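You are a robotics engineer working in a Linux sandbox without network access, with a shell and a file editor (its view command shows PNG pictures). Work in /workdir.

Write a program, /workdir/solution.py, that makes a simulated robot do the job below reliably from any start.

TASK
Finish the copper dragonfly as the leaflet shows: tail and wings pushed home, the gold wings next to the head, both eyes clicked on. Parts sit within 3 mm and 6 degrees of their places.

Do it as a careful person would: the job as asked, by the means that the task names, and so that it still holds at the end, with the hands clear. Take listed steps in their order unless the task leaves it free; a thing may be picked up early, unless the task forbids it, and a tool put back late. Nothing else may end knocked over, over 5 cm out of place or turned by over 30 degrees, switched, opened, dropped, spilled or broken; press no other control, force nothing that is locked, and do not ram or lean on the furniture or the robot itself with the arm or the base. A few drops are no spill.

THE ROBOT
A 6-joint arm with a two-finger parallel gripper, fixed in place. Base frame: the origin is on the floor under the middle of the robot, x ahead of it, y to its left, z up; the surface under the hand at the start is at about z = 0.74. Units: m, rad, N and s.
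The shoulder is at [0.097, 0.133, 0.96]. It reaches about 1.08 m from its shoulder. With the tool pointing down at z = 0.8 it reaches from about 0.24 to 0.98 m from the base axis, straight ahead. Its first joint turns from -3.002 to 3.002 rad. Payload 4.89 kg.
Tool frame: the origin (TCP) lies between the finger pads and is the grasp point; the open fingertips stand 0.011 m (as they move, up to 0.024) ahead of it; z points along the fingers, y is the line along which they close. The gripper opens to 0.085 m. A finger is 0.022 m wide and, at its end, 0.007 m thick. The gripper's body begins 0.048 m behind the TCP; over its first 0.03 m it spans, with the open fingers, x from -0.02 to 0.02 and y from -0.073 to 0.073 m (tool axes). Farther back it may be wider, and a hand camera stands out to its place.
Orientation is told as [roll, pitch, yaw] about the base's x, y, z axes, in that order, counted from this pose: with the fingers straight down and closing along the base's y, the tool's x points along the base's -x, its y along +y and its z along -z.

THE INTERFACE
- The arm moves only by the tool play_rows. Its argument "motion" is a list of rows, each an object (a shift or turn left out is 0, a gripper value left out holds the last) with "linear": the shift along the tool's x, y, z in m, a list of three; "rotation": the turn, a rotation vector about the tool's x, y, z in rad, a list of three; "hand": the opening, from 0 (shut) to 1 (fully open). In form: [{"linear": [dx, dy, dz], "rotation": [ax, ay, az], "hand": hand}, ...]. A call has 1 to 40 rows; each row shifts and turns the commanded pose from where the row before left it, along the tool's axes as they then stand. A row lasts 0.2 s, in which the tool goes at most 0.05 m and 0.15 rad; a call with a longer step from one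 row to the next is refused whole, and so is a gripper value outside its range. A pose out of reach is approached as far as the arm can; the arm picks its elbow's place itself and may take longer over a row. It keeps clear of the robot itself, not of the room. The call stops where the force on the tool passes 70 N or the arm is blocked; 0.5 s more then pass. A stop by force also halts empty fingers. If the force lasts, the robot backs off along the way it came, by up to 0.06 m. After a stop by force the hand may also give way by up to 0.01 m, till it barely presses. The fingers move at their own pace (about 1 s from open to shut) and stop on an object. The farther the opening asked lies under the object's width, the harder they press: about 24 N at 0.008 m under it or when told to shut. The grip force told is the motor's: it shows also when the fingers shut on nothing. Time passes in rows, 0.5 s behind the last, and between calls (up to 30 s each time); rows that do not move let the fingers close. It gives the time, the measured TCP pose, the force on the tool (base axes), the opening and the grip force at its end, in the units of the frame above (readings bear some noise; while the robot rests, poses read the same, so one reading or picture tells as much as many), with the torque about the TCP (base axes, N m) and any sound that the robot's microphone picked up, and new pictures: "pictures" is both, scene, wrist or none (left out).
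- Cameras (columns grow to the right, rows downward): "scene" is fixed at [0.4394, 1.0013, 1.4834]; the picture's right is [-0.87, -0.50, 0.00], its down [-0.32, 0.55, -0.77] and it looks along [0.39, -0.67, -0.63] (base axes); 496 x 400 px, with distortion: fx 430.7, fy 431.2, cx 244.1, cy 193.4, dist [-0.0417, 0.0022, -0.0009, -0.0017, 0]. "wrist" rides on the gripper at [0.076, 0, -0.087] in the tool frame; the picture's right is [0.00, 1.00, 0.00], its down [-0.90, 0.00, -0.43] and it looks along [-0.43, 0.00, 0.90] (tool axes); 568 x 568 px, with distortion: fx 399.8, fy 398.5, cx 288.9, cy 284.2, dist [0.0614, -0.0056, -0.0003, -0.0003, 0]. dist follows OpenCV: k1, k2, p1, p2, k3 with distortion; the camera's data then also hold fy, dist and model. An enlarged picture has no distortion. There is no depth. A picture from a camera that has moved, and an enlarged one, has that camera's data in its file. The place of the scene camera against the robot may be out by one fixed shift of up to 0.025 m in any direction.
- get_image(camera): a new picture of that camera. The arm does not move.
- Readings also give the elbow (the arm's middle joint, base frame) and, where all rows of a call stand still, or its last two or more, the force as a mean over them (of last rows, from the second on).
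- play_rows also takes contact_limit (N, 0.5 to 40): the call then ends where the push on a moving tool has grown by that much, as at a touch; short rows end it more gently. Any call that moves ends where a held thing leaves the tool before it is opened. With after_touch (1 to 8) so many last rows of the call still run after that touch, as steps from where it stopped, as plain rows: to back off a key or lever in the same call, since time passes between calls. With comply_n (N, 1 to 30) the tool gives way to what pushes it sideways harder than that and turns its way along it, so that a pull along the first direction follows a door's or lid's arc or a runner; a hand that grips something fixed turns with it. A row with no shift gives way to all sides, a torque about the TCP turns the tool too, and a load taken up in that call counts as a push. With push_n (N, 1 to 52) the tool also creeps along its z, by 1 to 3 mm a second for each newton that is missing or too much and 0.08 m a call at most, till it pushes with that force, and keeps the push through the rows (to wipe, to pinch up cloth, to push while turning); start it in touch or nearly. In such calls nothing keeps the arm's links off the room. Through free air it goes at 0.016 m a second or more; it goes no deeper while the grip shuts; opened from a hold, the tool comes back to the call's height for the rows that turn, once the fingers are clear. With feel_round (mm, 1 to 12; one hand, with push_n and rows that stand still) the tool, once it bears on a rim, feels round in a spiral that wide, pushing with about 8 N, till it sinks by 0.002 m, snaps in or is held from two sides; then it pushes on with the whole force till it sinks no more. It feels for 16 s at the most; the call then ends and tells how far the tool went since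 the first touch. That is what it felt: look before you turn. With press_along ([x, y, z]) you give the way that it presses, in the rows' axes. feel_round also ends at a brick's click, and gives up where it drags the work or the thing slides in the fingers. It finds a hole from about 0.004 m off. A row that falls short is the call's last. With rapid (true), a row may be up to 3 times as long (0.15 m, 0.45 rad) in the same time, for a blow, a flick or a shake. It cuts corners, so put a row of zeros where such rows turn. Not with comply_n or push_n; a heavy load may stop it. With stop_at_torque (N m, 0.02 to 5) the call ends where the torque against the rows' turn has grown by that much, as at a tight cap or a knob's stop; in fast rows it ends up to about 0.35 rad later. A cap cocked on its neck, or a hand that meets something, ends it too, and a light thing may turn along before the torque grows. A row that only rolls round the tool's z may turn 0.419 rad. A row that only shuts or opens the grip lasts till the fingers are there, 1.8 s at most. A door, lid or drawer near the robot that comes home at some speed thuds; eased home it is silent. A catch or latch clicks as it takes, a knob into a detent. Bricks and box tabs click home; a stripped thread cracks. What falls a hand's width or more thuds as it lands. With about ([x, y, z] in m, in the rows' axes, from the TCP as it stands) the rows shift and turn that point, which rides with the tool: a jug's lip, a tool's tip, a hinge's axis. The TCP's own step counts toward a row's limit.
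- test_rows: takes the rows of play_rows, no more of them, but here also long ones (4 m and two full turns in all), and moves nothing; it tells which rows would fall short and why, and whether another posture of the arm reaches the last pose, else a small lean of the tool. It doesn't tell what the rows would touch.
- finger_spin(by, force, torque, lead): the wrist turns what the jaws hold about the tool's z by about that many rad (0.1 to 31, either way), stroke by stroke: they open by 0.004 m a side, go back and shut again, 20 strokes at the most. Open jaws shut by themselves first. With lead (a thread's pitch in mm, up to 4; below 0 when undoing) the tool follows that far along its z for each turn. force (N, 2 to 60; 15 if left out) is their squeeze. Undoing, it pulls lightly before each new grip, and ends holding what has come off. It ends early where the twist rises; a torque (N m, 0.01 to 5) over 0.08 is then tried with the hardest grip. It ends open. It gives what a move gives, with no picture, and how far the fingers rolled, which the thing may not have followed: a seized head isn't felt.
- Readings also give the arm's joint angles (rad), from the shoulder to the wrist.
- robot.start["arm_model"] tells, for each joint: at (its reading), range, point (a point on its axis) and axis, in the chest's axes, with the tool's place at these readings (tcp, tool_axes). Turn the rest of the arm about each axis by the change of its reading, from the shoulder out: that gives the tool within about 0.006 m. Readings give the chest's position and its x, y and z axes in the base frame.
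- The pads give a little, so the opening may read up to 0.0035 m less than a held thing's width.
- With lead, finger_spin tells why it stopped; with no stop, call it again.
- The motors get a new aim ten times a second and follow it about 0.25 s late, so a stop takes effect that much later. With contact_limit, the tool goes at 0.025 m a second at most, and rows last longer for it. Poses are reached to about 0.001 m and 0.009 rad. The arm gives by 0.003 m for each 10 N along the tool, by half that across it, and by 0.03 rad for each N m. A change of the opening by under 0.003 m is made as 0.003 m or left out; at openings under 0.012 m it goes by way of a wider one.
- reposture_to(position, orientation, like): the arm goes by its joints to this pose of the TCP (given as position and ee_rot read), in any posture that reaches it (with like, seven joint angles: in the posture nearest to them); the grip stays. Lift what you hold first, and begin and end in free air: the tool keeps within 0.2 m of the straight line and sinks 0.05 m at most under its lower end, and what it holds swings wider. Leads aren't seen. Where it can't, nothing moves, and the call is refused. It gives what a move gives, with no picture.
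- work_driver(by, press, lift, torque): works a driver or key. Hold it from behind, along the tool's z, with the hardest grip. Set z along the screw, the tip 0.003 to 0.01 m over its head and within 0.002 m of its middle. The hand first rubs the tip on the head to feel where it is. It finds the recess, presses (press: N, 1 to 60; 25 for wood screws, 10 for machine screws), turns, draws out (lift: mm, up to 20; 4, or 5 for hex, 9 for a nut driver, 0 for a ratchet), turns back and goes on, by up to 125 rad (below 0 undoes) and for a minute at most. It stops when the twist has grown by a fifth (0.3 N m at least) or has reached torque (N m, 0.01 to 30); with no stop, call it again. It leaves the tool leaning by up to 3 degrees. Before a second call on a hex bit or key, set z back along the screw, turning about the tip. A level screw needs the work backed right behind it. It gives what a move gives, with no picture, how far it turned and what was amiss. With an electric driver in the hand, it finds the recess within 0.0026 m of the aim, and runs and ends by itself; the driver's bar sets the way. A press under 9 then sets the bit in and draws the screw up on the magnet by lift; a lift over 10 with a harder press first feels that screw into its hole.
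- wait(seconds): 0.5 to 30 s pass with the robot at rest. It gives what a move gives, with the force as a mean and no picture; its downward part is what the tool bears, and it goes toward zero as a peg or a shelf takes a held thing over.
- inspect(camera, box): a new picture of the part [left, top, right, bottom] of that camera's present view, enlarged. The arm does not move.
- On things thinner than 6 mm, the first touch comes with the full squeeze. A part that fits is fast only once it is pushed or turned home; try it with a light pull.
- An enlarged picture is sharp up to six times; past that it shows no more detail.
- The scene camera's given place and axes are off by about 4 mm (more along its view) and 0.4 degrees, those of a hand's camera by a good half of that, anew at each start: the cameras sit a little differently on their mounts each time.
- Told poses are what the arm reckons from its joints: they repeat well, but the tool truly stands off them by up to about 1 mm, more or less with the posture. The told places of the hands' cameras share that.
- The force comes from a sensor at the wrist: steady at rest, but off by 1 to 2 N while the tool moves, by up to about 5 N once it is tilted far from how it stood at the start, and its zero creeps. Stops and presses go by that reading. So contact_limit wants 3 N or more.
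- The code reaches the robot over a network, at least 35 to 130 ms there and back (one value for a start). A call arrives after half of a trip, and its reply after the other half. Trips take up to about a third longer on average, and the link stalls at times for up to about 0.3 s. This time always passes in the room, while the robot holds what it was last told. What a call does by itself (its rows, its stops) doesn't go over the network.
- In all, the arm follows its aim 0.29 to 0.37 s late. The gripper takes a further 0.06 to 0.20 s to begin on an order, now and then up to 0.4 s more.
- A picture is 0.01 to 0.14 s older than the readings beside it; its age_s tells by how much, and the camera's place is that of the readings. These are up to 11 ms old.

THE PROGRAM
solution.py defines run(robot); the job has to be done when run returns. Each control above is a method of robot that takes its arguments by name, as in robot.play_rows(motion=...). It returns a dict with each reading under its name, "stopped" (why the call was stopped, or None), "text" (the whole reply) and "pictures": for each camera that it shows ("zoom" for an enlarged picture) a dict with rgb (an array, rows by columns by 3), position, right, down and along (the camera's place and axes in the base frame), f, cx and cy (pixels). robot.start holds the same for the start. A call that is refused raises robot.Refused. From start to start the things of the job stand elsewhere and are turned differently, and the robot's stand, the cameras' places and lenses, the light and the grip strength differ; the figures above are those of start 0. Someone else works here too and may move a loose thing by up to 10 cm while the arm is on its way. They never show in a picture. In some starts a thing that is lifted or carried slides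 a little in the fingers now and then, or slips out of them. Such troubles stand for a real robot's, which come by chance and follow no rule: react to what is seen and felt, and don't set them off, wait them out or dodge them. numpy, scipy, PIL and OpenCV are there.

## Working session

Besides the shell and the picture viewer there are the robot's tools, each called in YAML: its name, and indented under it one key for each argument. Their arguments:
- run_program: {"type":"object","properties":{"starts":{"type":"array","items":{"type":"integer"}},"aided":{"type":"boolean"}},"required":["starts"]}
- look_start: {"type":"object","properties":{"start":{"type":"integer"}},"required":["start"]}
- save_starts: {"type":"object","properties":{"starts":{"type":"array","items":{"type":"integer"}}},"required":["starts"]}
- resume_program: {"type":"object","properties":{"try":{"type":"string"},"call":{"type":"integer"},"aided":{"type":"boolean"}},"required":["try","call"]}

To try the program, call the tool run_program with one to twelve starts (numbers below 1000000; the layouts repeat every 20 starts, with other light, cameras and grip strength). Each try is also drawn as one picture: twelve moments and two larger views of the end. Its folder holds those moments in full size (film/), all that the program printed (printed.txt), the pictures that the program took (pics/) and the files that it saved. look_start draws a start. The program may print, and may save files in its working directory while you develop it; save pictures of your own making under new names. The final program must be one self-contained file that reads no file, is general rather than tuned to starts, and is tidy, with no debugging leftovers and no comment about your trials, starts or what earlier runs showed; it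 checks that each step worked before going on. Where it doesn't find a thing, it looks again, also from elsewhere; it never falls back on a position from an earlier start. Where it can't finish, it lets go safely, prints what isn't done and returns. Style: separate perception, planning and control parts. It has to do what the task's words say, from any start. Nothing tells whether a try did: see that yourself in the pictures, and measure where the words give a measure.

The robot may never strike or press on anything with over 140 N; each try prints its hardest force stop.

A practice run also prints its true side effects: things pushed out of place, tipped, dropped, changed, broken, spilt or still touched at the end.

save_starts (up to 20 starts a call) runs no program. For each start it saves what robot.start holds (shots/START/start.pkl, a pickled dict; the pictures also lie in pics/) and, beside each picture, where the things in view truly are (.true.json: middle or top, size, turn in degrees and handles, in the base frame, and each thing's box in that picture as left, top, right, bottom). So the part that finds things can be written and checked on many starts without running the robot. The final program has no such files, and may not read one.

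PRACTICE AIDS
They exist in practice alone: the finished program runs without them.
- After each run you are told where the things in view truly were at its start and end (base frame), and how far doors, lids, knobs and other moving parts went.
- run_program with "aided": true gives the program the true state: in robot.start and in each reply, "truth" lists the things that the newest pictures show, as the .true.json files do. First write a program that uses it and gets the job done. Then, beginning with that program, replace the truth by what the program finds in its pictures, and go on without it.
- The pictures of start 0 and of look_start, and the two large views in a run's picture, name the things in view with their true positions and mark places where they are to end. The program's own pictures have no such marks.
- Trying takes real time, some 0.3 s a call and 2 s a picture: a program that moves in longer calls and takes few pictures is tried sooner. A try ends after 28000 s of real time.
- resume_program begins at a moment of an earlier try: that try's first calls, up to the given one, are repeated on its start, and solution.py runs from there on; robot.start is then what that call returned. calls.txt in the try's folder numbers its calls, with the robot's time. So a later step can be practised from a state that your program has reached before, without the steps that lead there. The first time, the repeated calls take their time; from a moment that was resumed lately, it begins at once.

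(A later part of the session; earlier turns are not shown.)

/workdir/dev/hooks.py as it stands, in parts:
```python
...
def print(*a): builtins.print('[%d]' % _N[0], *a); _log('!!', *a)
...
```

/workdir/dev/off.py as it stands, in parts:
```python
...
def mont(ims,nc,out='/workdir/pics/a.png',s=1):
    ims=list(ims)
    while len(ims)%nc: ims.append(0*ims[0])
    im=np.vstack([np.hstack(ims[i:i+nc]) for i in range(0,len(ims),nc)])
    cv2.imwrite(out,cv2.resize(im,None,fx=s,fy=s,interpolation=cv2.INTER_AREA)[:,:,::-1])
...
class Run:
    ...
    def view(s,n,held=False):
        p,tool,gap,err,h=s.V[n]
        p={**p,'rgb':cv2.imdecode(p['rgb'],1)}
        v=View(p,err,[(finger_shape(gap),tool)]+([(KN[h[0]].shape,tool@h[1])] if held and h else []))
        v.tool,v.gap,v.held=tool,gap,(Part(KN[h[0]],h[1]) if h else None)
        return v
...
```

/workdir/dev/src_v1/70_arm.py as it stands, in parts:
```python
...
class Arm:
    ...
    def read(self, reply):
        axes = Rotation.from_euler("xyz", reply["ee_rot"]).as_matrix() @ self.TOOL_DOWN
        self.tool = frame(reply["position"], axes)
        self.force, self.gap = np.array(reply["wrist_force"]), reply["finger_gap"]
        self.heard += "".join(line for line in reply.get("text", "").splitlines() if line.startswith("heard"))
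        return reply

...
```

```bash
cd /workdir && cat src/70_arm.py src/75_scout.py; cat dev/hooks.py dev/off.py dev/ed.py dev/end.py dev/slips.py
```

```text
# ======================================================================================
# Control
# ======================================================================================

class Arm:
    """The robot's calls, in terms of poses in the base frame."""

    TOOL_DOWN = np.diag([-1.0, 1.0, -1.0])

    def __init__(self, robot):
        self.robot = robot
        self.held = None  # the part in the hand, its pose in the tool's frame
        self.heard = ""
        self.read(robot.start)
        self.aim = self.tool
        self.lens = robot.start["pictures"]["wrist"]
        self.told_mount = inv(self.tool) @ camera_pose(self.lens)
        self.mount_error = np.eye(4)

    @property
    def mount(self):
        return self.told_mount @ self.mount_error

    @property
    def load(self):
        hand = hand_spheres(round(self.gap, 3))
        if self.held is None:
            return hand
        skin = apply(self.held.pose, self.held.kind.skin)
        return np.vstack([hand, np.c_[skin, np.zeros(len(skin))]])

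    @property
    def in_hand(self):
        """The shapes that ride in front of the camera, with their poses in the tool's frame."""
        return [(finger_shape(self.gap), np.eye(4))] + ([(self.held.kind.shape, self.held.pose)] if self.held else [])

    def read(self, reply):
        axes = Rotation.from_euler("xyz", reply["ee_rot"]).as_matrix() @ self.TOOL_DOWN
        self.tool = frame(reply["position"], axes)
        self.force, self.gap = np.array(reply["wrist_force"]), reply["finger_gap"]
        self.heard += "".join(line for line in reply.get("text", "").splitlines() if line.startswith("heard"))
        return reply

    def play(self, rows, poses, **options):
        """Plays rows that lead through the poses, keeping track of the pose that the robot aims at."""
        stopped = self.read(self.robot.play_rows(motion=rows, **options))["stopped"] or ""
        self.aim = poses[-1]
        if "row's line" in stopped:
            line = [pose for a, b in zip(poses, poses[1:]) for pose in straight(a, b, 0.3 * MM, 0.003)]
            self.aim = min(line, key=lambda pose: np.linalg.norm((pose - self.tool) * (0.03, 0.03, 0.03, 1)))
        elif stopped:
            self.aim = self.tool
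        if self.held and ("left the tool" in stopped or self.gap < 3 * MM):
            name, self.held = self.held.kind.name, None
            raise Trouble(f"the {name} slipped out of the fingers")
        return bool(stopped)

    def follow(self, path, **options):
        """Takes the tool through the poses; true if the robot stopped on the way."""
        poses, rows = [self.aim], []
        for goal in path:
            for pose in straight(poses[-1], goal, 0.048, 0.145):
                step = inv(poses[-1]) @ pose
                row = np.r_[step[:3, 3], rotvec_of(step)].round(4)  # the robot takes no finer rows
                if np.abs(row).max() > 1.5e-4:
                    rows.append({"linear": row[:3].tolist(), "rotation": row[3:].tolist()})
                    poses.append(rigid(poses[-1] @ twist(row)))
        return any(self.play(rows[k:k + 40], poses[k:k + 41], **options) for k in range(0, len(rows), 40))

    def travel(self, path, **options):
        """Follows a path through free air."""
        stopped, miss = self.follow(path, **options), distance(self.aim, self.tool)
        if not stopped and (miss > 2 * MM or np.linalg.norm(rotvec_of(inv(self.aim) @ self.tool)) > 0.015):
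            self.aim = self.tool
        if stopped or miss > 0.01:
            raise Trouble("a move was cut short")

    def go(self, space, goal):
        """Goes over everything to the goal, feeling its way down."""
        up, across, down = space.route(self.aim, goal, self.load)
        high = sum(space.altitude(pose, self.load) > Space.SKY for pose in down)
        self.travel(up + across + down[:high])
        self.travel(down[high:], contact_limit=6)

    def slide(self, goal, stride=0.015, **options):
        return self.follow(straight(self.aim, goal, stride), **options)

    def settle(self, goal, point):
        """In free air, goes to the goal and nudges the given point of the tool right onto its place."""
        self.travel(straight(self.aim, goal, 0.005), contact_limit=6)
        for _ in range(3):
            miss = apply(goal, point) - apply(self.tool, point)
            if np.linalg.norm(miss) < 0.5 * MM:
                break
            self.follow([frame(0.7 * miss) @ self.aim])

    def grip(self, gap):
        self.play([{"hand": float(np.clip(gap / FULL_GAP, 0, 1))}], [self.aim] * 2)

    def release(self, opening):
        self.held = None
        self.grip(opening)

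    def view(self, picture):
        return View(picture, self.mount_error, [(shape, self.tool @ pose) for shape, pose in self.in_hand])

    def look(self):
        return self.view(self.robot.get_image(camera="wrist")["pictures"]["wrist"])

    def look_at(self, points, margin):
        """An enlarged view of the points and a margin around them."""
        seen = apply(inv(self.tool @ self.mount), np.atleast_2d(points))
        depth = np.maximum(seen[:, 2:], 0.03)
        pixels = seen[:, :2] / depth * self.lens["f"] + (self.lens["cx"], self.lens["cy"])
        width = min(self.lens["rgb"].shape[:2])
        pad = margin / depth * self.lens["f"]
        low, high = np.clip([(pixels - pad).min(0), (pixels + pad).max(0)], 0, width)
        side = int(np.clip((high - low).max(), width / 6, width))
        left, top = map(int, np.clip((low + high - side) / 2, 0, width - side))
        reply = self.robot.inspect(camera="wrist", box=[left, top, left + side, top + side])
        return self.view(reply["pictures"]["zoom"])


class Scout:
    """Carries the wrist camera about and keeps the scene up to date."""

    # Rounds of wide views: the radius and azimuth of the middle of each, and the camera's elevation.
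    ROUNDS = [[(0.68, -0.25, 1.33), (0.68, 0.3, 1.33), (0.68, 0.85, 1.33),
               (0.95, 0.65, 1.12), (0.95, 0.25, 1.12), (0.95, -0.15, 1.12)],
              [(0.85, -0.5, 1.3), (0.55, 0.0, 1.4), (0.55, 0.6, 1.4), (0.85, 1.0, 1.3),
               (0.9, 0.5, 1.3), (0.9, 0.05, 1.3), (0.8, 0.25, 0.9)]]

    def __init__(self, arm, scene, planner):
        self.arm, self.scene, self.planner = arm, scene, planner
        self.table_colour = None
        self.calibrated = False

    def bearings(self, spot, aside, elevation):
        return facings(self.arm.mount, heading(spot) + aside, elevation)

    def move_to_see(self, marks, attitudes, away, screens=()):
        arm, space = self.arm, self.planner.space()
        arm.go(space, choose_viewpoint(space, arm.load, arm.mount, attitudes, marks, away, list(screens), arm.in_hand))

    # ---- The whole table ----

    def survey(self, stations):
        views = []
        for radius, azimuth, elevation in stations:
            spot = np.array([radius * np.cos(azimuth), radius * np.sin(azimuth), self.scene.table])
            self.move_to_see(spot[None], self.bearings(spot, 0, elevation), 0.6)
            views.append(self.arm.look())
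        survey = Survey(views, self.scene.table, self.table_colour)
        self.table_colour = survey.table_colour
        return survey

    def missing(self, kind):
        """How many parts of a kind are not accounted for."""
        parts = self.scene.loose + ([self.arm.held] if self.arm.held else [])
        return (sum(step.kind is kind and step not in self.scene.fitted for step in STEPS)
                - sum(part.kind is kind for part in parts))

    def take_stock(self):
        """Finds everything afresh, with a second round of views for what the first one misses."""
        scene = self.scene
        for number, stations in enumerate(self.ROUNDS):
            survey = self.survey(stations)
            if number == 0:
                scene.loose, scene.clearings = list(filter(survey.confirms, scene.loose)), survey.clearings(0.06)
                scene.leaflets, scene.boards = survey.leaflets(), survey.boards(scene.boards)
                body_found = False
            body_found = body_found or any(self.find_body(pose[:3, 3]) for pose in survey.bodies())
            if body_found:
                for kind in (TAIL, GREEN_WING, GOLD_WING, HEAD, EYE):
                    self.find_parts(kind, survey)
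                if not any(self.missing(step.kind) for step in STEPS):
                    return
        if not body_found:
            raise Trouble("the body is not to be seen")

    # ---- The body and what is fitted to it ----

    def body_view(self, pose, attitudes, margin):
        marks = apply(pose, BODY.centres)
        self.move_to_see(marks, attitudes, 0.2)
        return self.arm.look_at(marks, margin)

    def find_body(self, spot):
        scene = self.scene
        view = self.body_view(frame(spot), self.bearings(spot, 0, 1.35), 0.05)
        attitudes = [frame(Z * spot[2]) @ spin for spin in spins_about(Z, 60)]
        fit = best_of(refine(BODY, guess.pose, [view], (5, 5, 5, 0.1, 0.1, 5), 5 * MM, screens=scene.fitted_to(guess.pose))
                      for guess in propose(BODY, view, attitudes, spot, 0.04))
        if fit.score > LIKELY and not self.calibrated:
            views = [view] + [self.body_view(fit.pose, self.bearings(spot, aside, elevation), 0.025)
                              for aside, elevation in ((1.5, 1.1), (0, 0.65), (-1.5, 1.1))]
            fit, error = calibrate(fit.pose, views)
            if fit.score < SURE:
                return False
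            self.arm.mount_error, self.calibrated = error, True
            scene.table = fit.pose[2, 3] - BODY_HEIGHT
        if fit.score > LIKELY:
            scene.body = fit.pose
        return fit.score > LIKELY

    def track_body(self, view, least=LIKELY):
        """Corrects the body's pose by a view; false if the body is not where it was."""
        scene = self.scene
        fit = refine(BODY, scene.body, [view], (3, 3, 0.3, 0.02, 0.02, 2), 4 * MM, screens=scene.fitted_to(scene.body))
        if fit.score > least:
            scene.body = fit.pose
        return fit.score > least

    def track_fitted(self, step, view, lifts=(0,)):
        """Measures a fitted part, which may stand off its seat by about any of the lifts."""
        scene, kind = self.scene, step.kind
        seat, along = scene.seat_of(step), np.abs(kind.axis)
        spread, fits = np.r_[0.1 + 2 * along, kind.play], []
        for lift in lifts:
            fits.append(refine(kind.shape, seat @ frame(kind.axis * lift), [view], spread, 2.5 * MM,
                               seat[:3, :3], seat[:3, 3], scene.dragonfly(without=step)))
            if fits[-1].score > SURE:
                break
        if best_of(fits).score > LIKELY:
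            scene.fitted[step] = rigid(inv(scene.body) @ best_of(fits).pose)
        return best_of(fits).score > LIKELY

    def sight_seat(self, step, tool):
        """Measures the step's seat from above, with the hand turned as it will be there."""
        body = self.scene.body
        attitudes = [(0, tool[:3, :3])] + [(cost + 2, axes) for cost, axes in self.bearings(body[:3, 3], 0, 1.3)]
        view = self.body_view(body, attitudes, 0.03)
        if not self.track_body(view):
            raise Trouble("the body is not where it was")
        if step.on and not self.track_fitted(step.on, view):
            raise Trouble(f"the {step.on.name} is not on its seat")

    def inspect(self, steps):
        """Measures how the steps' parts sit: wings and tail from above, head and eyes from low down."""
        scene = self.scene
        for upright, group in itertools.groupby(steps, lambda step: step.kind.axis[2] > 0):
            unseen = list(group)
            for aside in (0, 0.8):
                if upright:
                    attitudes = facings(self.arm.mount, heading(-scene.body[:3, 0]) + aside, 0.65)
                    attitudes = [(cost + 8 * max(-axes[2, 2] - 0.8, 0), axes) for cost, axes in attitudes]
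                else:
                    attitudes = self.bearings(scene.body[:3, 3], aside, 1.35)
                view = self.body_view(scene.body, attitudes, 0.035 if upright else 0.055)
                if not self.track_body(view):
                    raise Trouble("the body is not where it was")
                unseen = [step for step in unseen
                          if not self.track_fitted(step, view, np.arange(0, step.kind.depth + MM, 3 * MM))]
                if not unseen:
                    break
            for step in unseen:
                del scene.fitted[step]
            if unseen:
                raise Trouble(f"the {unseen[0].name} is not on its seat")

    # ---- Loose parts ----

    def part_view(self, marks, aside, elevation, margin):
        self.move_to_see(marks, self.bearings(marks.mean(0), aside, elevation), 0.33,
                         self.scene.dragonfly() + self.scene.leaflets)
        return self.arm.look_at(marks, margin)

    def find_part(self, kind, spot):
        """Looks from two sides for a part of this kind near the spot, and enters it in the scene."""
        scene, marks = self.scene, spot + box(30, 30, (0,)) * MM
        views = [self.part_view(marks, aside, elevation, kind.size / 2 + 0.015)
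                 for aside, elevation in ((0, 1.35), (0.8, 0.95))]
        fit = recognise(kind, views, scene.attitudes(kind, spot), spot, scene.dragonfly())
        part = Part(kind, scene.settled(kind, fit.pose))
        if fit.score > FOUND and all(np.linalg.norm(part.middle - other.middle) > 0.01 for other in scene.loose):
            scene.loose.append(part)
        return part in scene.loose

    def find_parts(self, kind, survey):
        scene, tried = self.scene, []
        while self.missing(kind) and len(tried) < 5:
            known = scene.fitted_to(scene.body) + [(BODY, scene.body)] + scene.leaflets
            known += [(part.kind.bulk, part.pose) for part in scene.loose]
            spots = [spot for spot in survey.spots(kind.colour, 0.03 if kind.racked else 0.015, known, scene.body[:3, 3])
                     if all(np.linalg.norm(spot - other) > 0.025 for other in tried)]
            if not spots:
                break
            tried.append(spots[0])
            self.find_part(kind, spots[0])

    def track_part(self, part, view):
        """Corrects a loose part's pose by a view."""
        fit = refine(part.kind.shape, part.pose, [view], (3, 3, 0.5, 0.5, 0.5, 2), 4 * MM, screens=self.scene.dragonfly())
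        if fit.score < LIKELY:
            self.scene.loose.remove(part)
            raise Trouble(f"the {part.kind.name} is not where it was")
        part.pose = fit.pose

    def track_held(self, view):
        arm = self.arm
        bare = copy.copy(view)
        bare.hand = view.hand[:1]
        fit = fit_in_hand(arm.held, bare, arm.tool)
        if fit.score > 0.45:
            arm.held.pose = rigid(fit.pose)
            view.hand = bare.hand + [(arm.held.kind.shape, arm.tool @ fit.pose)]
        return fit.score > 0.45

    def look_in_hand(self, *others):
        arm = self.arm
        view = arm.look_at(np.vstack([apply(arm.tool @ arm.held.pose, arm.held.kind.skin), *others]), 0.018)
        if not self.track_held(view):
            raise Trouble(f"the {arm.held.kind.name} is not to be made out in the fingers")
        return view


# ---------------- dev hooks (not part of the final file) ----------------
import pickle, time, traceback, builtins
np.set_printoptions(precision=1, suppress=True, linewidth=200)
_LOG = open('log.txt', 'w'); _N = [0, 0]; _VIEWS = {}; _FITS = []
def _log(*a): builtins.print('[%d]' % _N[0], *a, file=_LOG, flush=True)
def print(*a): builtins.print('[%d]' % _N[0], *a); _log('!!', *a)
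def _d(a, b):
    d = inv(a) @ b
    return '%s %s' % (d[:3, 3] / MM, rotvec_of(d) / DEG)
_NAMES = {id(BODY): 'body', **{id(sh): k.name for k in (TAIL, GREEN_WING, GOLD_WING, HEAD, EYE) for sh in (k.shape, k.close_up) if sh}}
_refine = refine; _R = []
def refine(shape, pose, views, *a, **k):
    f = _refine(shape, pose, views, *a, **k)
    if id(shape) in _NAMES:
        sc = k.get('screens', a[4] if len(a) > 4 else ())
        _R.append((f, shape, views, sc, pose))
    return f
def _last(tag):
    if not _R: return 'nofit'
    f, shape, views, sc, p0 = max(_R, key=lambda r: r[0].score); n = len(_R); first = _R[0][4]; _R.clear(); cnt = []
    for v in views:
        im = v.rgb.copy(); _, px, nr = v.outline(shape, f.pose, sc); cnt.append(len(px))
        if len(px):
            for q, o in zip(px, np.abs(v.edges_near(px, nr, 4)).min(1) < 1.3):
                cv2.circle(im, tuple(np.round(q * 16).astype(int)), 20, (0, 255, 255) if o else (255, 0, 0), -1, cv2.LINE_AA, 4)
        cv2.imwrite('o%03d_%s.jpg' % (v.num, tag.replace(' ', '')), im[:, :, ::-1])
    _FITS.append((tag, _NAMES[id(shape)], [v.num for v in views], first, f.pose, f.score))
    return 's=%.2f n=%s x%d' % (f.score, cnt, n)
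def _wrap(cls, name, after=None, before=None):
    old = getattr(cls, name)
    def new(self, *a, **k):
        b = before(self, *a, **k) if before else None
        try: r = old(self, *a, **k)
        except Trouble:
            if after: after(self, 'TROUBLE', b, *a, **k)
            raise
        if after: after(self, r, b, *a, **k)
        return r
    setattr(cls, name, new)
def _view(s, r, b, p):
    r.num = _N[0]; _N[1] += 1
    _VIEWS[r.num] = ({**p, 'rgb': cv2.imencode('.png', np.asarray(p['rgb'], np.uint8))[1]}, s.tool, s.gap, s.mount_error, (s.held.kind.name, s.held.pose) if s.held else None)
_wrap(Arm, 'view', _view)
_wrap(Scout, 'survey', lambda s, r, b, st: _log('survey'))
_wrap(Scout, 'find_body', lambda s, r, b, spot: _log('find_body', r, _last('fb'), spot / MM, s.scene.table))
_wrap(Scout, 'find_part', lambda s, r, b, k, spot: _log('find_part', k.name, r, _last('fp'), spot / MM, *((s.scene.loose[-1].middle / MM, 'z', s.scene.loose[-1].pose[2, :3].round(2).tolist()) if r is True else ())))
_wrap(Scout, 'track_body', lambda s, r, b, *a: _log('  body', r, _last('tb'), _d(b, s.scene.body)), lambda s, *a: s.scene.body)
_wrap(Scout, 'track_fitted', lambda s, r, b, st, *a: _log('  fitted', st.name, r, _last('tf' + st.name), _d(s.scene.seat_of(st), s.scene.pose_of(st))))
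_wrap(Scout, 'track_part', lambda s, r, b, p, *a: _log('  part', p.kind.name, r or '', _last('tp'), _d(b, p.pose)), lambda s, p, *a: p.pose)
_wrap(Scout, 'track_held', lambda s, r, b, *a: _log('  held', r, _last('th'), _d(b, s.arm.held.pose), 'gap %.1f' % (s.arm.gap / MM)), lambda s, *a: s.arm.held.pose)
_wrap(Job, 'take', None, lambda s, m: _log('TAKE', m.part.kind.name, m.part.kind.grasps.index(m.pick.grasp), 'cost %.1f' % m.cost, 'stopover' if m.stopover else ''))
_wrap(Job, 'push', lambda s, r, b, st: _log('PUSH', st.name, r if isinstance(r, str) else '%.1f' % (r / MM), apply(inv(s.scene.seat_of(st)) @ s.arm.tool @ s.arm.held.pose, (0, 0, 0)) / MM if s.arm.held else '', 'F', s.scene.seat_of(st)[:3, :3].T @ (s.arm.force - b), s.arm.heard, _LAST[0]['grasp_force'], (_LAST[0]['stopped'] or 'NOSTOP')[:17]), lambda s, st: s.arm.force)
for _n in ('lay_down', 'push_again', 'press'):
    _wrap(Job, _n, (lambda n: lambda s, r, b, *a: print(n, r or '', s.arm.heard))(_n))
def _fol(s, r, b, *a, **k):
    if not r and (distance(s.aim, s.tool) > 2 * MM or np.linalg.norm(rotvec_of(inv(s.aim) @ s.tool)) > 0.01): _log('    miss', _d(s.aim, s.tool))
_wrap(Arm, 'follow', _fol)
Job.SETBACKS = 4
_LAST = [None]; _run = run
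def run(robot):
    class W:
        start = robot.start; Refused = robot.Refused
        def __getattr__(s, k):
            def call(**kw):
                r = getattr(robot, k)(**kw); _N[0] += 1
                if k == 'play_rows':
                    _LAST[0] = r
                    h = [l for l in r['text'].splitlines() if l.startswith('heard')]
                    if (r['stopped'] and k == 'play_rows' and kw.get('contact_limit') not in (7, 17)) or h: _log('    stop:', (r['stopped'] or '')[:50], h or '')
                return r
            return call
    t0 = time.time(); c0 = time.process_time()
    try: _run(W())
    finally:
        pickle.dump((_VIEWS, _FITS), open('views.pkl', 'wb'))
        builtins.print('pictures', _N[1], 'real %.0f cpu %.0f' % (time.time() - t0, time.process_time() - c0))
import glob,pickle,sys,time
for _f in sorted(glob.glob('/workdir/src/*.py')): exec(compile(open(_f).read(),_f,'exec'))
np.set_printoptions(precision=2,suppress=True,linewidth=200)
def load(i):
    f=[g for g in glob.glob(f'/workdir/runs/00[789]_start{i}/data.pkl')][0]
    return pickle.load(open(f,'rb'))
def start(i): return pickle.load(open(f'/workdir/shots/{i}/start.pkl','rb'))
def mont(ims,nc,out='/workdir/pics/a.png',s=1):
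    ims=list(ims)
    while len(ims)%nc: ims.append(0*ims[0])
    im=np.vstack([np.hstack(ims[i:i+nc]) for i in range(0,len(ims),nc)])
    cv2.imwrite(out,cv2.resize(im,None,fx=s,fy=s,interpolation=cv2.INTER_AREA)[:,:,::-1])
def overlay(view,items,text=''):
    im=view.rgb.copy()
    for shape,pose in items:
        _,px,n=view.outline(shape,pose)
        if len(px):
            ok=np.abs(view.edges_near(px,n,4)).min(1)<1.3
            for q,o in zip(px,ok): cv2.circle(im,tuple(np.round(q*16).astype(int)),22,(0,255,255) if o else (255,0,0),-1,cv2.LINE_AA,4)
    cv2.putText(im,text,(5,25),0,0.8,(255,0,255),2)
    return im
def mkview(p,tool,gap,err=np.eye(4)): return View(p,err,[(finger_shape(gap),tool)])
KIND={'narrow gold wing':GOLD_WING,'broad green wing':GREEN_WING,'jointed tail':TAIL,'dragonfly head':HEAD,'bead eye':EYE}
def true_scene(i):
    import os
    T,log=load(i); sc=Scene()
    for t in T:
        P=frame([*t['centre'][:2],.74])@turn(Z*t['yaw']*DEG); n=t['name']
        if 'body' in n: sc.body=frame(Z*.14)@P@turn(-Z*np.pi/2)
        elif 'board' in n: sc.boards.append((board_bulk(1 if 'tail' in n else -1),P))
        elif 'leaf' in n: sc.leaflets.append((LEAFLET_BULK,P@frame((0,-.095,0))@turn(Z*np.pi/2)))
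        else:
            k=KIND[n]
            if k.racked: A=frame(Z*.034)
            else: A=frame(Z*(.018 if t['foot_top_z'][0]>.75 else 0))@(turn(Z*np.pi*(i!=15))@k.rests[1] if t['tilt']>40 else k.rests[0])
            sc.loose.append(Part(k,P@frame(-apply(A,k.shape.middle)*(1,1,0))@A))
    f=f'/tmp/clear{i}.npy'
    if not os.path.exists(f): np.save(f,Survey([mkview(p,t,g) for tag,p,t,g in log[:3]],0.74).clearings(0.06))
    sc.clearings=np.load(f)
    return sc
KN={k.name:k for k in (TAIL,GREEN_WING,GOLD_WING,HEAD,EYE)}
class Run:
    def __init__(s,name):
        s.V,s.F=pickle.load(open(glob.glob(f'/workdir/runs/{name}/views.pkl')[0],'rb'))
    def view(s,n,held=False):
        p,tool,gap,err,h=s.V[n]
        p={**p,'rgb':cv2.imdecode(p['rgb'],1)}
        v=View(p,err,[(finger_shape(gap),tool)]+([(KN[h[0]].shape,tool@h[1])] if held and h else []))
        v.tool,v.gap,v.held=tool,gap,(Part(KN[h[0]],h[1]) if h else None)
        return v
    def fit(s,n,tag=None): return [f for f in s.F if n in f[2] and (tag is None or f[0]==tag)][0]
def sub(p,a,b):
    p='/workdir/'+p
    s=open(p).read(); assert s.count(a)==1,(p,a,s.count(a)); open(p,'w').write(s.replace(a,b))
def block(p,start,end,new):
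    """replace from start marker up to (not including) end marker (None: to the end)"""
    p='/workdir/'+p
    s=open(p).read(); assert s.count(start)==1,(p,start,s.count(start)); i=s.index(start); j=len(s) if end is None else s.index(end,i+1)
    open(p,'w').write(s[:i]+new+s[j:])
import sys,cv2,numpy as np
ims=[cv2.imread(f'/workdir/runs/{r}/film.png')[600:] for r in sys.argv[1:]]
cv2.imwrite('/workdir/pics/b.png',np.vstack(ims))
import glob,re,sys
for f in sorted(sum([glob.glob(f'/workdir/runs/{p}_start*/log.txt') for p in sys.argv[1:]],[])):
    out=[];cur=None
    for l in open(f):
        m=re.search(r'TAKE (\w+).*? (\d+) cost',l)
        if m: cur=[m[1][:2]+m[2],0,'']; out.append(cur)
        m=re.search(r'held \w+ .* x\d+ \[(.*?)\] \[(.*?)\] gap',l)
        if m and cur:
            t=[float(x) for x in m[1].split()]; r=[float(x) for x in m[2].split()]
            d=(t[0]**2+t[1]**2+t[2]**2)**.5; a=max(map(abs,r))
            if cur[1] and (d>2 or a>2): cur[2]+='(%.0fmm,%.0fd)'%(d,a)
            cur[1]+=1
        if 'slipped' in l and cur: cur[2]+='!LIFT' if cur[1]==0 else '!CARRY%d'%cur[1]
    print(f.split('/')[3].replace('start',''),' '.join(c[0]+c[2] for c in out))
```

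```bash
cd /workdir && ls -lat pics | head -5; for i in 17 15; do echo "== $i"; tail -45 runs/020_start$i/log.txt | cut -c1-170; done
```

```text
total 11236
-rw-r--r-- 1 agent agent 1688994 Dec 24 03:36 a.png
-rw-r--r-- 1 agent agent  985981 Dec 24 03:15 b.png
drwxr-xr-x 8 agent agent    4096 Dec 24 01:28 ..
-rw-r--r-- 1 agent agent 2784606 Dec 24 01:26 c.png
== 17
[277]   fitted left gold wing True s=0.99 n=[98] x1 [-0.1 -0.1 -0. ] [-0.   1.5 -0.1]
[277]   fitted right gold wing True s=0.94 n=[101] x1 [ 0.1  0.  -0. ] [-0.1  1.   0.1]
[279]   body True s=0.96 n=[309] x1 [-0.2  0.3  0. ] [ 0. -0.  0.]
[279]   fitted head True s=0.92 n=[261] x1 [ 0.1 -0.1  0.1] [-0.   0.2  0.5]
[279] TAKE eye 0 cost 0.0 
[281]   part eye  s=0.94 n=[83] x1 [-0.4  0.9 -0.1] [-0.1 -0.  -0. ]
[285]   part eye  s=0.95 n=[131] x1 [ 0.4 -0.2 -0.5] [-0.  -0.3  0.4]
[292]   held False s=0.35 n=[87] x227 [0. 0. 0.] [0. 0. 0.] gap 14.5
[292] !! Looking again, as the eye is not to be made out in the fingers.
[305] survey
[307] find_body True s=0.96 n=[298] x4 [885.  -20.  880.4] 0.7403793744804269
[309]   body True s=0.96 n=[285] x1 [-0.2 -0.1 -0.1] [ 0. -0. -0.]
[309]   fitted tail True s=0.74 n=[14] x7 [ 0.5  0.  -0. ] [-0.  -0.1  0.1]
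[309]   fitted left green wing True s=0.83 n=[103] x1 [ 0.1 -0.  -0. ] [-0.2  0.8 -0.4]
[309]   fitted right green wing True s=0.85 n=[137] x1 [ 0.  0. -0.] [0.  1.2 0.4]
[309]   fitted left gold wing True s=0.98 n=[97] x1 [-0.1 -0.1 -0. ] [ 0.   1.5 -0.1]
[309]   fitted right gold wing True s=0.97 n=[98] x1 [ 0.  0. -0.] [-0.   0.8  0.2]
[311]   body True s=0.97 n=[310] x1 [-0.1 -0.1  0.1] [ 0. -0.  0.]
[311]   fitted head True s=0.92 n=[261] x1 [ 0.1 -0.1  0.1] [0.  0.2 0.5]
[313]   body True s=0.94 n=[359] x1 [ 0.4 -0.7 -0.1] [0. 0. 0.]
[313]   fitted head True s=0.87 n=[212] x1 [ 0.  -0.   0.2] [0.1 0.2 0.2]
[314]   held False s=0.37 n=[56] x227 [0. 0. 0.] [0. 0. 0.] gap 14.5
[314] !! Looking again, as the eye is not to be made out in the fingers.
[322]     miss [ 2.1 -0.3 -0.3] [0.  0.1 0.2]
[327] survey
[328]     miss [-2.8  1.7 -0.5] [ 0.2 -0.3 -0.3]
[329] find_body True s=0.96 n=[309] x4 [885.  -20.  880.4] 0.7403793744804269
[331]   body True s=0.98 n=[285] x1 [-0.4  0.4  0.1] [ 0. -0. -0.]
[331]   fitted tail False s=0.39 n=[23] x7 [ 0.5  0.  -0. ] [-0.  -0.1  0.1]
[331]   fitted left green wing True s=0.86 n=[100] x1 [ 0.2 -0.  -0. ] [-0.1  0.7 -0.4]
[331]   fitted right green wing True s=0.86 n=[134] x1 [ 0.1  0.  -0. ] [0.  1.  0.4]
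[331]   fitted left gold wing True s=0.94 n=[95] x1 [ 0.1 -0.1 -0. ] [ 0.   1.3 -0.2]
[331]   fitted right gold wing True s=0.91 n=[101] x1 [ 0.2  0.  -0. ] [-0.1  1.   0.2]
[333]   body True s=0.91 n=[311] x1 [ 0.3 -0.4 -0. ] [-0.   0.   0.1]
[333]   fitted tail True s=0.95 n=[130] x1 [ 0.4  0.  -0. ] [0.  2.1 0.2]
[335]   body True s=0.97 n=[308] x1 [-0.4  0.2  0.2] [ 0.  -0.  -0.1]
[335]   fitted head True s=0.91 n=[260] x1 [ 0.1 -0.1  0.1] [0.1 0.2 0.5]
[337]   body True s=0.95 n=[359] x1 [0.9 0.1 0.2] [ 0.  0. -0.]
[337]   fitted head True s=0.91 n=[217] x1 [ 0.  -0.   0.5] [0.1 0.1 0.1]
[338]   held False s=0.41 n=[82] x227 [0. 0. 0.] [0. 0. 0.] gap 14.1
[338] !! Looking again, as the eye is not to be made out in the fingers.
[341]   held False s=0.41 n=[80] x227 [0. 0. 0.] [0. 0. 0.] gap 14.1
[341] !! lay_down TROUBLE 
[341] !! Stopping here, as the eye is not to be made out in the fingers.
[341] !! Not done: left eye, right eye.
== 15
[307]   body True s=0.90 n=[328] x1 [ 0.1  0.5 -0.2] [-0.  0.  0.]
[307]   fitted tail True s=0.95 n=[88] x1 [ 0.4 -0.  -0. ] [ 0.   1.7 -0.1]
[307]   fitted left green wing True s=0.98 n=[98] x1 [-0.  -0.1 -0. ] [-0.   2.4 -0. ]
[307]   fitted right green wing False s=0.42 n=[90] x7 [0. 0. 0.] [-0.  0.  0.]
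[309]   body True s=0.96 n=[450] x1 [ 0.3  0.1 -0.1] [-0. -0. -0.]
[309]   fitted right green wing False s=0.37 n=[52] x7 [-0.  0. -0.] [ 0. -0.  0.]
[309] !! Looking again, as the right green wing is not on its seat.
[310]     miss [ 0.3  0.  -0.6] [-0.2 -0.4  0.4]
[322]     miss [ 2.  -1.6  0.6] [-0.4 -0.2  0.3]
[323] survey
[325] find_body True s=0.93 n=[365] x4 [915.  110.  879.9] 0.7398641707616386
[329] find_part green wing False s=0.50 n=[36] x15 [931.5  90.1 769.9]
[333] find_part green wing False s=0.50 n=[132, 116] x15 [1031.3  121.1  769.9]
[337] find_part green wing False s=0.66 n=[127] x15 [1004.7  112.4  769.9]
[351] survey
[352]     miss [0.6 0.2 1.9] [-0.2  0.3  0.1]
[355] find_part green wing False s=0.57 n=[0, 36] x15 [933.9  80.1 769.9]
[359] find_part green wing False s=0.49 n=[0, 48] x15 [966.   96.4 769.9]
[363] find_part green wing False s=0.54 n=[151] x15 [1021.   122.9  769.9]
[367] find_part green wing False s=0.56 n=[0, 50] x15 [933.5 105.4 769.9]
[369]   body True s=0.92 n=[324] x1 [0.1 0.  0.2] [-0. -0.  0.]
[369]   fitted tail True s=0.95 n=[88] x1 [ 0.5 -0.  -0. ] [-0.   1.5 -0.2]
[369]   fitted left green wing True s=0.96 n=[98] x1 [-0.  -0.1 -0. ] [-0.   2.7  0.1]
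[369] !! Looking again, as the right green wing is not to be seen.
[372]     miss [ 1.2  1.1 -1.3] [ 0.2 -0.2 -0.1]
[383] survey
[385] find_body True s=0.94 n=[370] x4 [915.  110.  879.9] 0.7398641707616386
[389] find_part green wing False s=0.55 n=[43] x15 [932.6  90.8 769.9]
[393] find_part green wing False s=0.54 n=[127] x15 [1031.3  121.   769.9]
[397] find_part green wing False s=0.69 n=[115] x15 [1006.5  109.7  769.9]
[404]     miss [-1.4 -0.4 -1.9] [0.  0.  0.1]
[406]     miss [ 0.3 -1.   2.1] [-0.3  0.3 -0. ]
[411] survey
[415] find_part green wing False s=0.48 n=[37, 74] x15 [937.6  80.3 769.9]
[419] find_part green wing False s=0.62 n=[32] x15 [968.1  96.7 769.9]
[423] find_part green wing False s=0.55 n=[143] x15 [1021.3  122.9  769.9]
[427] find_part green wing False s=0.61 n=[0, 48] x15 [934.5 105.9 769.9]
[428]     miss [ 1.6 -1.3  0.1] [-0.5 -0.1  0.1]
[431] find_part green wing False s=0.40 n=[197, 218] x15 [ 791.3 -783.   769.9]
[432]     miss [-2.3 -1.1  4.1] [ 0.3 -0.   0.3]
[433]   body True s=0.91 n=[329] x1 [-0.2  0.1 -0. ] [-0.  0.  0.]
[433]   fitted tail True s=0.99 n=[83] x1 [ 0.4 -0.  -0. ] [-0.   1.7 -0.1]
[433]   fitted left green wing True s=0.95 n=[100] x1 [-0.1 -0.  -0. ] [-0.1  2.8  0.1]
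[433] !! Looking again, as the right green wing is not to be seen.
[434] !! Not done: right green wing, left gold wing, right gold wing, head, left eye, right eye.
```

```bash
cd /workdir && ls runs/020_start17/o2[89]* runs/020_start17/o3[14]*; cat > /tmp/v.py <<'E'
exec(open('/workdir/dev/off.py').read())
r=Run('020_start17')
ims=[r.view(n).rgb for n in (285,292,314,338)]
r=Run('020_start16')
ns=[f[2][0] for f in r.F if f[0]=='th' and f[1]=='eye']
print(ns)
ims+= [r.view(n).rgb for n in ns[:2]]
mont(ims,3,s=0.9)
E
python /tmp/v.py; sed -n 286,293p runs/020_start17/calls.txt | cut -c1-250
```

```text
runs/020_start17/o281_tp.jpg
runs/020_start17/o285_tp.jpg
runs/020_start17/o292_th.jpg
runs/020_start17/o311_tb.jpg
runs/020_start17/o311_tfhead.jpg
runs/020_start17/o313_tb.jpg
runs/020_start17/o313_tfhead.jpg
runs/020_start17/o314_th.jpg
runs/020_start17/o341_th.jpg
[377, 380, 384, 436, 439, 443]
286 589.0 s play_rows
287 589.9 s play_rows
288 590.7 s play_rows
289 593.2 s play_rows
290 594.4 s play_rows
291 595.8 s play_rows
292 595.9 s inspect
293 610.8 s play_rows
```

View /workdir/pics/a.png

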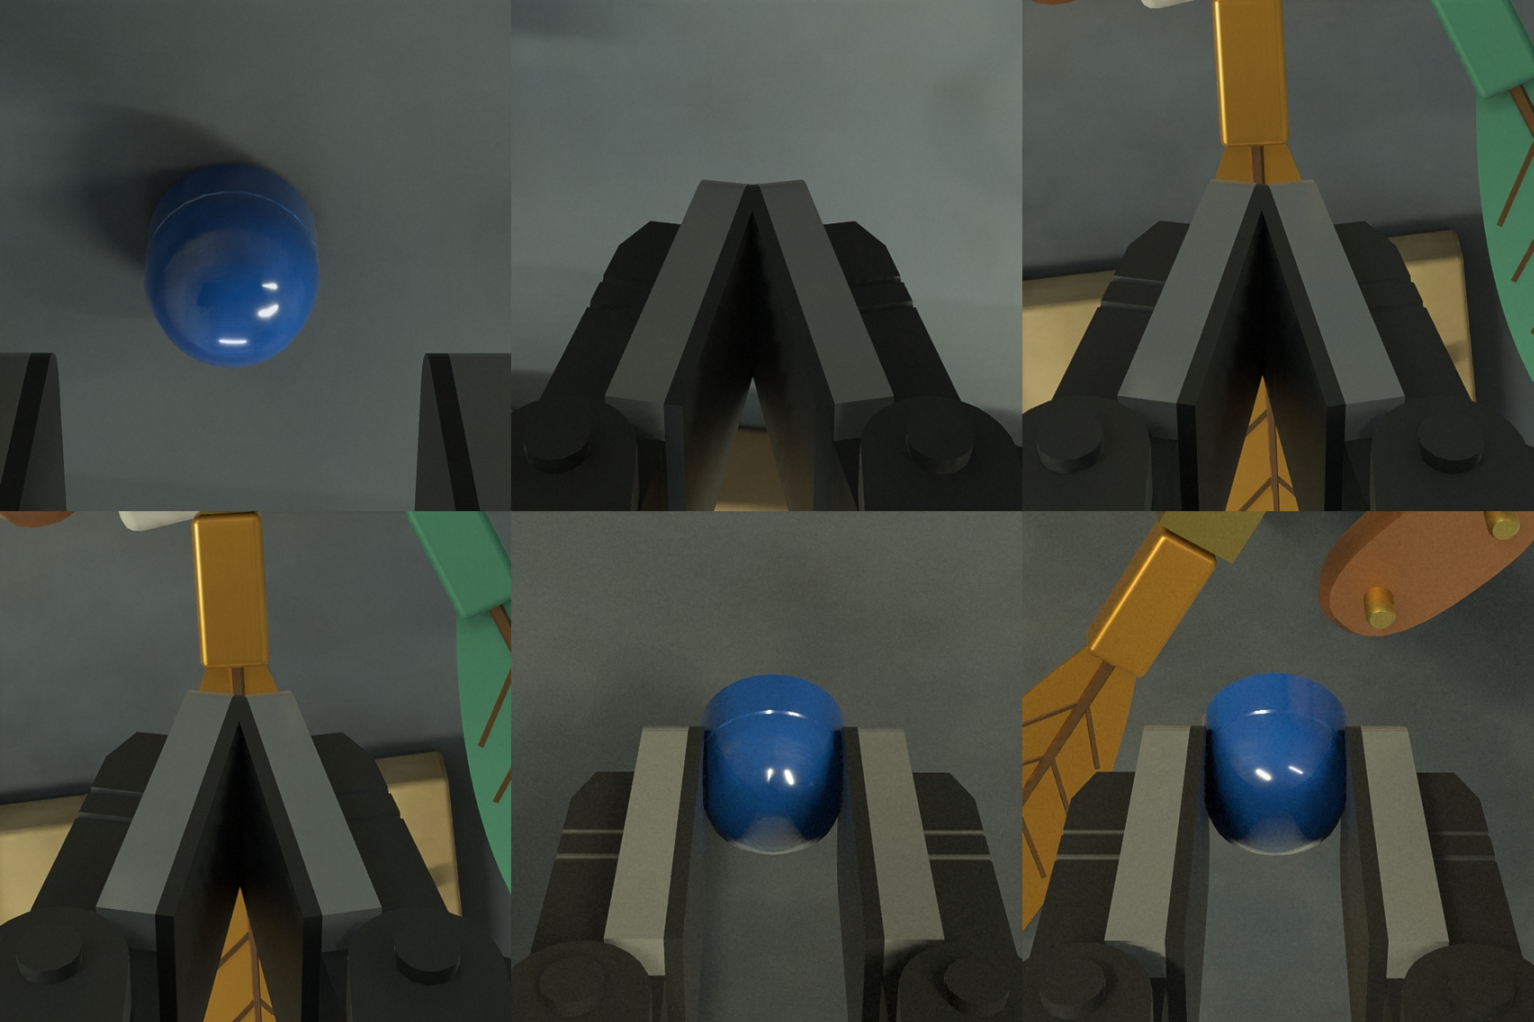

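```bash
cd /workdir && python dev/slips.py 019 020; grep -n -A7 "TAKE head" runs/020_start1/log.txt | grep -v "part head\|survey\|miss" | cut -c1-140 | head -60
```

```text
019_0 he12(3mm,0d) ey3 ta0 gr5(2mm,2d) gr1!LIFT gr1(1mm,3d) go0(2mm,0d)(2mm,0d) go0 he12(3mm,0d) ey4(2mm,1d) ey0!CARRY1 ey0
019_4 ta0 gr10 gr14 go14 go14 he12 ey0 ey0
019_5 ta0(2mm,2d) gr14 gr0 go0 go5 he12(2mm,3d)(2mm,5d) ey3 ey0
019_7 ta0 gr1 gr0!CARRY1 gr11 go8 go0(1mm,4d) he13 ey3(2mm,2d)(3mm,1d) ey0(3mm,1d)
020_1 he23(2mm,0d) he23!LIFT he22!CARRY1 he23 he16!CARRY1
020_11 ta0!CARRY1 ta24 gr0 gr0(2mm,0d)(1mm,3d) go0 go0(0mm,2d) he8(2mm,0d) ey4(2mm,0d) ey0
020_12 ta0 gr0(1mm,6d) gr0 go0 go5(2mm,3d) he21!CARRY1
020_15 he29!CARRY1 he28 he16 ta0(1mm,2d) gr1!CARRY1 gr1 gr14(4mm,1d)(1mm,3d)(3mm,1d)
020_16 ta0!CARRY1 ta0!CARRY1 ta19 gr0 gr0(1mm,4d) go9!LIFT go0(2mm,6d) go9 he12 ey3 ey0 ey1
020_17 he16 ta0(2mm,3d) gr0 gr14 go0 go14(1mm,4d)(1mm,7d) he12(1mm,6d) ey0!LIFT ey0
020_18 ta0 gr2(2mm,4d) gr14(1mm,7d) go2 go0(1mm,2d) he13 ey0 ey1(2mm,1d)
020_19 he1 ta24(2mm,0d) gr14(2mm,4d) gr9 go14 go2(2mm,0d) he10(2mm,0d) he10!LIFT he10!CARRY1 he10(2mm,0d) ey3(3mm,5d)(5mm,8d) ey3!CARRY1 ey3
020_2 he19 ta0 gr0 gr0 go1 go5 he12 ey3 ey1
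020_3 ta0(2mm,2d) gr0!CARRY1 gr14 gr0 go5(2mm,0d) go0(2mm,4d) he12(3mm,6d) ey0 ey4 ey0(4mm,1d)(3mm,16d)
020_6 ta0(2mm,0d) gr14(4mm,1d) gr10 go14 go17 he10 ey4(2mm,0d) ey0
020_8 he12(3mm,10d) ta0 gr0!LIFT gr0(2mm,0d) gr0 go8(2mm,2d)(0mm,3d) go0 he12 ey4 ey0(2mm,0d) ey0(4mm,8d)(2mm,2d)
11:[53] TAKE head 23 cost 14.4 stopover
14-[67]   held True s=0.92 n=[290] x1 [ 0.  -0.3 -0. ] [-0.2 -0.1  0.1] gap 49.6
15-[71]   held True s=0.87 n=[279] x1 [-1.1  0.2 -1.9] [0.1 0.  0.1] gap 49.6
16-[73]     stop: stopped in row 9: the force on the tool changed by 
18-[80] !! lay_down  
19:[80] TAKE head 23 cost 14.4 stopover
22-[93]     stop: stopped in row 3: the held thing left the tool; th 
23-[93] !! Looking again, as the head slipped out of the fingers.
25-[109] find_body True s=0.91 n=[352] x4 [810.  -35.  880.4] 0.7404245991521042
27:[113] TAKE head 22 cost 10.2 stopover
30-[127]   held True s=0.88 n=[275] x3 [-2.  -2.7 -0.2] [ 0.4 -0.   8. ] gap 47.7
31-[127] !! lay_down TROUBLE 
32-[127] !! Looking again, as there is no clear way for the arm.
33-[135]     stop: stopped in row 8: the held thing left the tool; th ['heard: thud']
--
39:[154] TAKE head 23 cost 14.2 stopover
42-[168]   held True s=0.90 n=[282] x1 [-0.3 -0.1 -0. ] [-0.1 -0.4 -0.1] gap 49.6
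43-[172]   held True s=0.84 n=[280] x1 [-0.5  0.3 -1.5] [ 0.1 -0.   0. ] gap 49.6
44-[174]     stop: stopped in row 9: the force on the tool changed by 
46-[180] !! lay_down  heard: thud
47:[180] TAKE head 16 cost 8.8 stopover
50-[193]   held True s=0.89 n=[323] x1 [-1.   0.4 -1.1] [-0.1 -0.5 -0.4] gap 49.1
51-[194]     stop: stopped in row 5: the held thing left the tool; th 
52-[194] !! lay_down TROUBLE heard: thud
53-[194] !! Looking again, as the head slipped out of the fingers.
54-[195] !! Not done: tail, left green wing, right green wing, left gold wing, right gold wing, head, left eye, right eye.
```

```bash
cd /workdir && for i in 2 17 3 16 19; do echo == $i; awk '/TAKE head/{p=1} /TAKE (eye|tail|g)/{p=0} p' runs/020_start$i/log.txt | grep "TAKE\|held\|PUSH\|!!" | cut -c1-120; done; grep -B3 -A6 "eye is not where" runs/020_start{3,8,16}/log.txt | grep "eye" | cut -c1-160
```

```text
== 2
[53] TAKE head 19 cost 6.8 stopover
[67]   held True s=0.93 n=[290] x1 [-0.6  0.7  0. ] [-0.   0.3 -0.1] gap 49.6
[70]   held True s=0.90 n=[295] x1 [-0.1 -0.3  0.9] [ 0.3 -0.   0.1] gap 49.6
[78] !! lay_down  
[219] TAKE head 12 cost 0.2 
[233]   held True s=0.93 n=[287] x1 [-0.9 -0.1 -0.3] [ 0.   0.4 -0. ] gap 49.1
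[236]   held True s=0.93 n=[290] x1 [ 0.3 -0.1 -0. ] [-0.  -0.1 -0. ] gap 49.1
[240]   held True s=0.93 n=[295] x1 [ 0.3 -0.   0.3] [-0.  -0.  -0.1] gap 49.1
[245] PUSH head 0.6 [ 0.2 -0.   0.6] F [-0.  -0.   2.2]  40.3 stopped in row 21
== 17
[53] TAKE head 16 cost 8.9 stopover
[67]   held True s=0.87 n=[320] x1 [ 0.6  0.1 -1.1] [ 0.2 -0.1 -0.2] gap 48.7
[71]   held True s=0.92 n=[326] x1 [ 0.1  0.6 -0.4] [-0.1 -0.   0. ] gap 48.7
[79] !! lay_down  
[212] TAKE head 12 cost 0.2 
[226]   held True s=0.98 n=[288] x1 [ 0.7 -0.   0.3] [-0.2  0.4 -0.1] gap 49.1
[229]   held True s=0.96 n=[283] x1 [ 0.7 -1.1  0.1] [ 0.1  0.7 -6.1] gap 49.1
[233]   held True s=0.94 n=[284] x1 [-0.1  0.   0.1] [-0.  -0.3 -0.3] gap 49.1
[238] PUSH head 0.5 [-0.2  0.3  0.5] F [0.3 0.2 1.2]  22.1 stopped in row 21
== 3
[256] TAKE head 12 cost 0.2 
[270]   held True s=0.98 n=[293] x1 [ 0.1  0.3 -0. ] [-0.1  1.2 -0.3] gap 49.2
[273]   held True s=0.92 n=[284] x1 [-2.1 -1.3  0.8] [-0.2 -0.   6.5] gap 48.8
[277]   held True s=0.97 n=[177] x1 [ 0.  -0.  -0.1] [0.  0.5 0.4] gap 48.8
[281] PUSH head 0.0 [0. 0. 0.] F [-0.8 -0.3  1.6]  29.5 stopped in row 21
== 16
[338] TAKE head 12 cost 0.2 
[352]   held True s=0.96 n=[290] x1 [-0.5  0.1 -0.4] [-0.1 -0.1  0. ] gap 49.1
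[355]   held True s=0.95 n=[283] x1 [-0.8  0.4  0.3] [-0.2 -0.  -0.2] gap 49.1
[359]   held True s=0.98 n=[173] x1 [ 0.2 -0.   0.2] [ 0.2 -0.1  0.1] gap 49.1
[361] PUSH head 0.3 [0.  0.3 0.3] F [0.3 0.2 0.4]  41.6 stopped in row 22
== 19
[57] TAKE head 1 cost 6.0 stopover
[71]   held True s=0.71 n=[278] x226 [ 0.3 -0.9 -0.1] [-0.2  0.1  0. ] gap 23.6
[74]   held True s=0.82 n=[276] x1 [-0.7  1.8  0.5] [ 0.1  0.  -0.1] gap 23.6
[82] !! lay_down  
[220] TAKE head 10 cost 2.8 
[231]   held True s=0.90 n=[257] x1 [ 0.1 -0.6  0.1] [ 0.  -0.1 -0.1] gap 23.2
[235]   held True s=0.93 n=[260] x1 [-1.8  1.3 -0.2] [ 0.1  0.1 -0. ] gap 23.2
[243] !! lay_down  
[243] TAKE head 10 cost 2.8 
[254]     stop: stopped in row 4: the held thing left the tool; th 
[254] !! Looking again, as the head slipped out of the fingers.
[276] TAKE head 10 cost 2.8 
[290]   held True s=0.92 n=[249] x1 [ 0.3  0.9 -0.1] [0.1 0.  0.1] gap 23.2
[291]     stop: stopped in row 14: the held thing left the tool; t ['heard: thud']
[291] !! Looking again, as the head slipped out of the fingers.
[313] TAKE head 10 cost 2.8 
[326]   held True s=0.90 n=[260] x1 [ 0.2 -0.4 -0.5] [-0.3 -0.2 -0. ] gap 23.2
[330]   held True s=0.90 n=[259] x1 [-2.   1.3  0.2] [0.3 0.4 0.1] gap 23.2
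[334]   held True s=0.91 n=[166] x1 [ 0.4  0.1 -0. ] [ 0.1 -0.1 -0.1] gap 23.2
[339] PUSH head 0.6 [-0.4  0.2  0.6] F [0.5 0.4 1.1]  34.9 stopped in row 22
runs/020_start3/log.txt-[312] TAKE eye 4 cost 1.9 
runs/020_start3/log.txt-[314]   part eye  s=0.92 n=[83] x1 [-0.   0.  -0.1] [-0.1  0.1 -0.2]
runs/020_start3/log.txt-[318]   part eye TROUBLE s=0.00 n=[132] x1 [0. 0. 0.] [0. 0. 0.]
runs/020_start3/log.txt:[318] !! Looking again, as the eye is not where it was.
runs/020_start3/log.txt-[338] find_part eye True s=1.00 n=[63] x9 [481.3 180.2 755.1] [484.2 178.3 748.4] z [0.0, -0.0, 1.0]
runs/020_start8/log.txt-[282] TAKE eye 4 cost 1.9 
runs/020_start8/log.txt-[284]   part eye  s=0.92 n=[83] x1 [ 0.8  0.5 -0.1] [ 0.1 -0.1 -0.2]
runs/020_start8/log.txt-[288]   part eye TROUBLE s=0.08 n=[133] x1 [0. 0. 0.] [0. 0. 0.]
runs/020_start8/log.txt:[288] !! Looking again, as the eye is not where it was.
runs/020_start8/log.txt-[308] find_part eye True s=0.93 n=[67] x7 [608.2  55.2 755.6] [610.3  53.6 748.9] z [0.0, 0.0, 1.0]
runs/020_start16/log.txt-[394] TAKE eye 0 cost 0.0 
runs/020_start16/log.txt-[396]   part eye  s=0.83 n=[83] x1 [ 0.3 -0.4 -0.1] [-0.1 -0.1  0.1]
runs/020_start16/log.txt-[400]   part eye TROUBLE s=0.31 n=[131] x1 [0. 0. 0.] [0. 0. 0.]
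runs/020_start16/log.txt:[400] !! Looking again, as the eye is not where it was.
runs/020_start16/log.txt-[420] find_part eye True s=1.00 n=[64] x7 [519.6 171.  755.7] [523.7 167.1 749. ] z [-0.0, 0.0, 1.0]
```

```bash
cd /workdir && cat > dev/drops.py <<'E'
exec(open('/workdir/dev/off.py').read())
import re
ims=[]
for f in sorted(sum([glob.glob(f'/workdir/runs/{p}_start*/log.txt') for p in sys.argv[1:]],[])):
    L=open(f).read().splitlines(); name=f.split('/')[3]; r=None
    for i,l in enumerate(L):
        if 'slipped' in l:
            for m in L[i:]:
                if 'find_part' in m:
                    n=int(m[1:m.index(']')]); r=r or Run(name)
                    ns=sorted(k for k in r.V if k<=n)[-2:]
                    im=r.view(ns[-1]).rgb.copy(); cv2.putText(im,name+' '+' '.join(m.split()[2:6]),(5,25),0,0.8,(255,0,255),2)
                    ims.append(cv2.resize(im,(320,320),interpolation=cv2.INTER_AREA)); break
                if 'TAKE' in m: break
mont(ims,6)
E
python dev/drops.py 019 020
```

```text
(no output)
```

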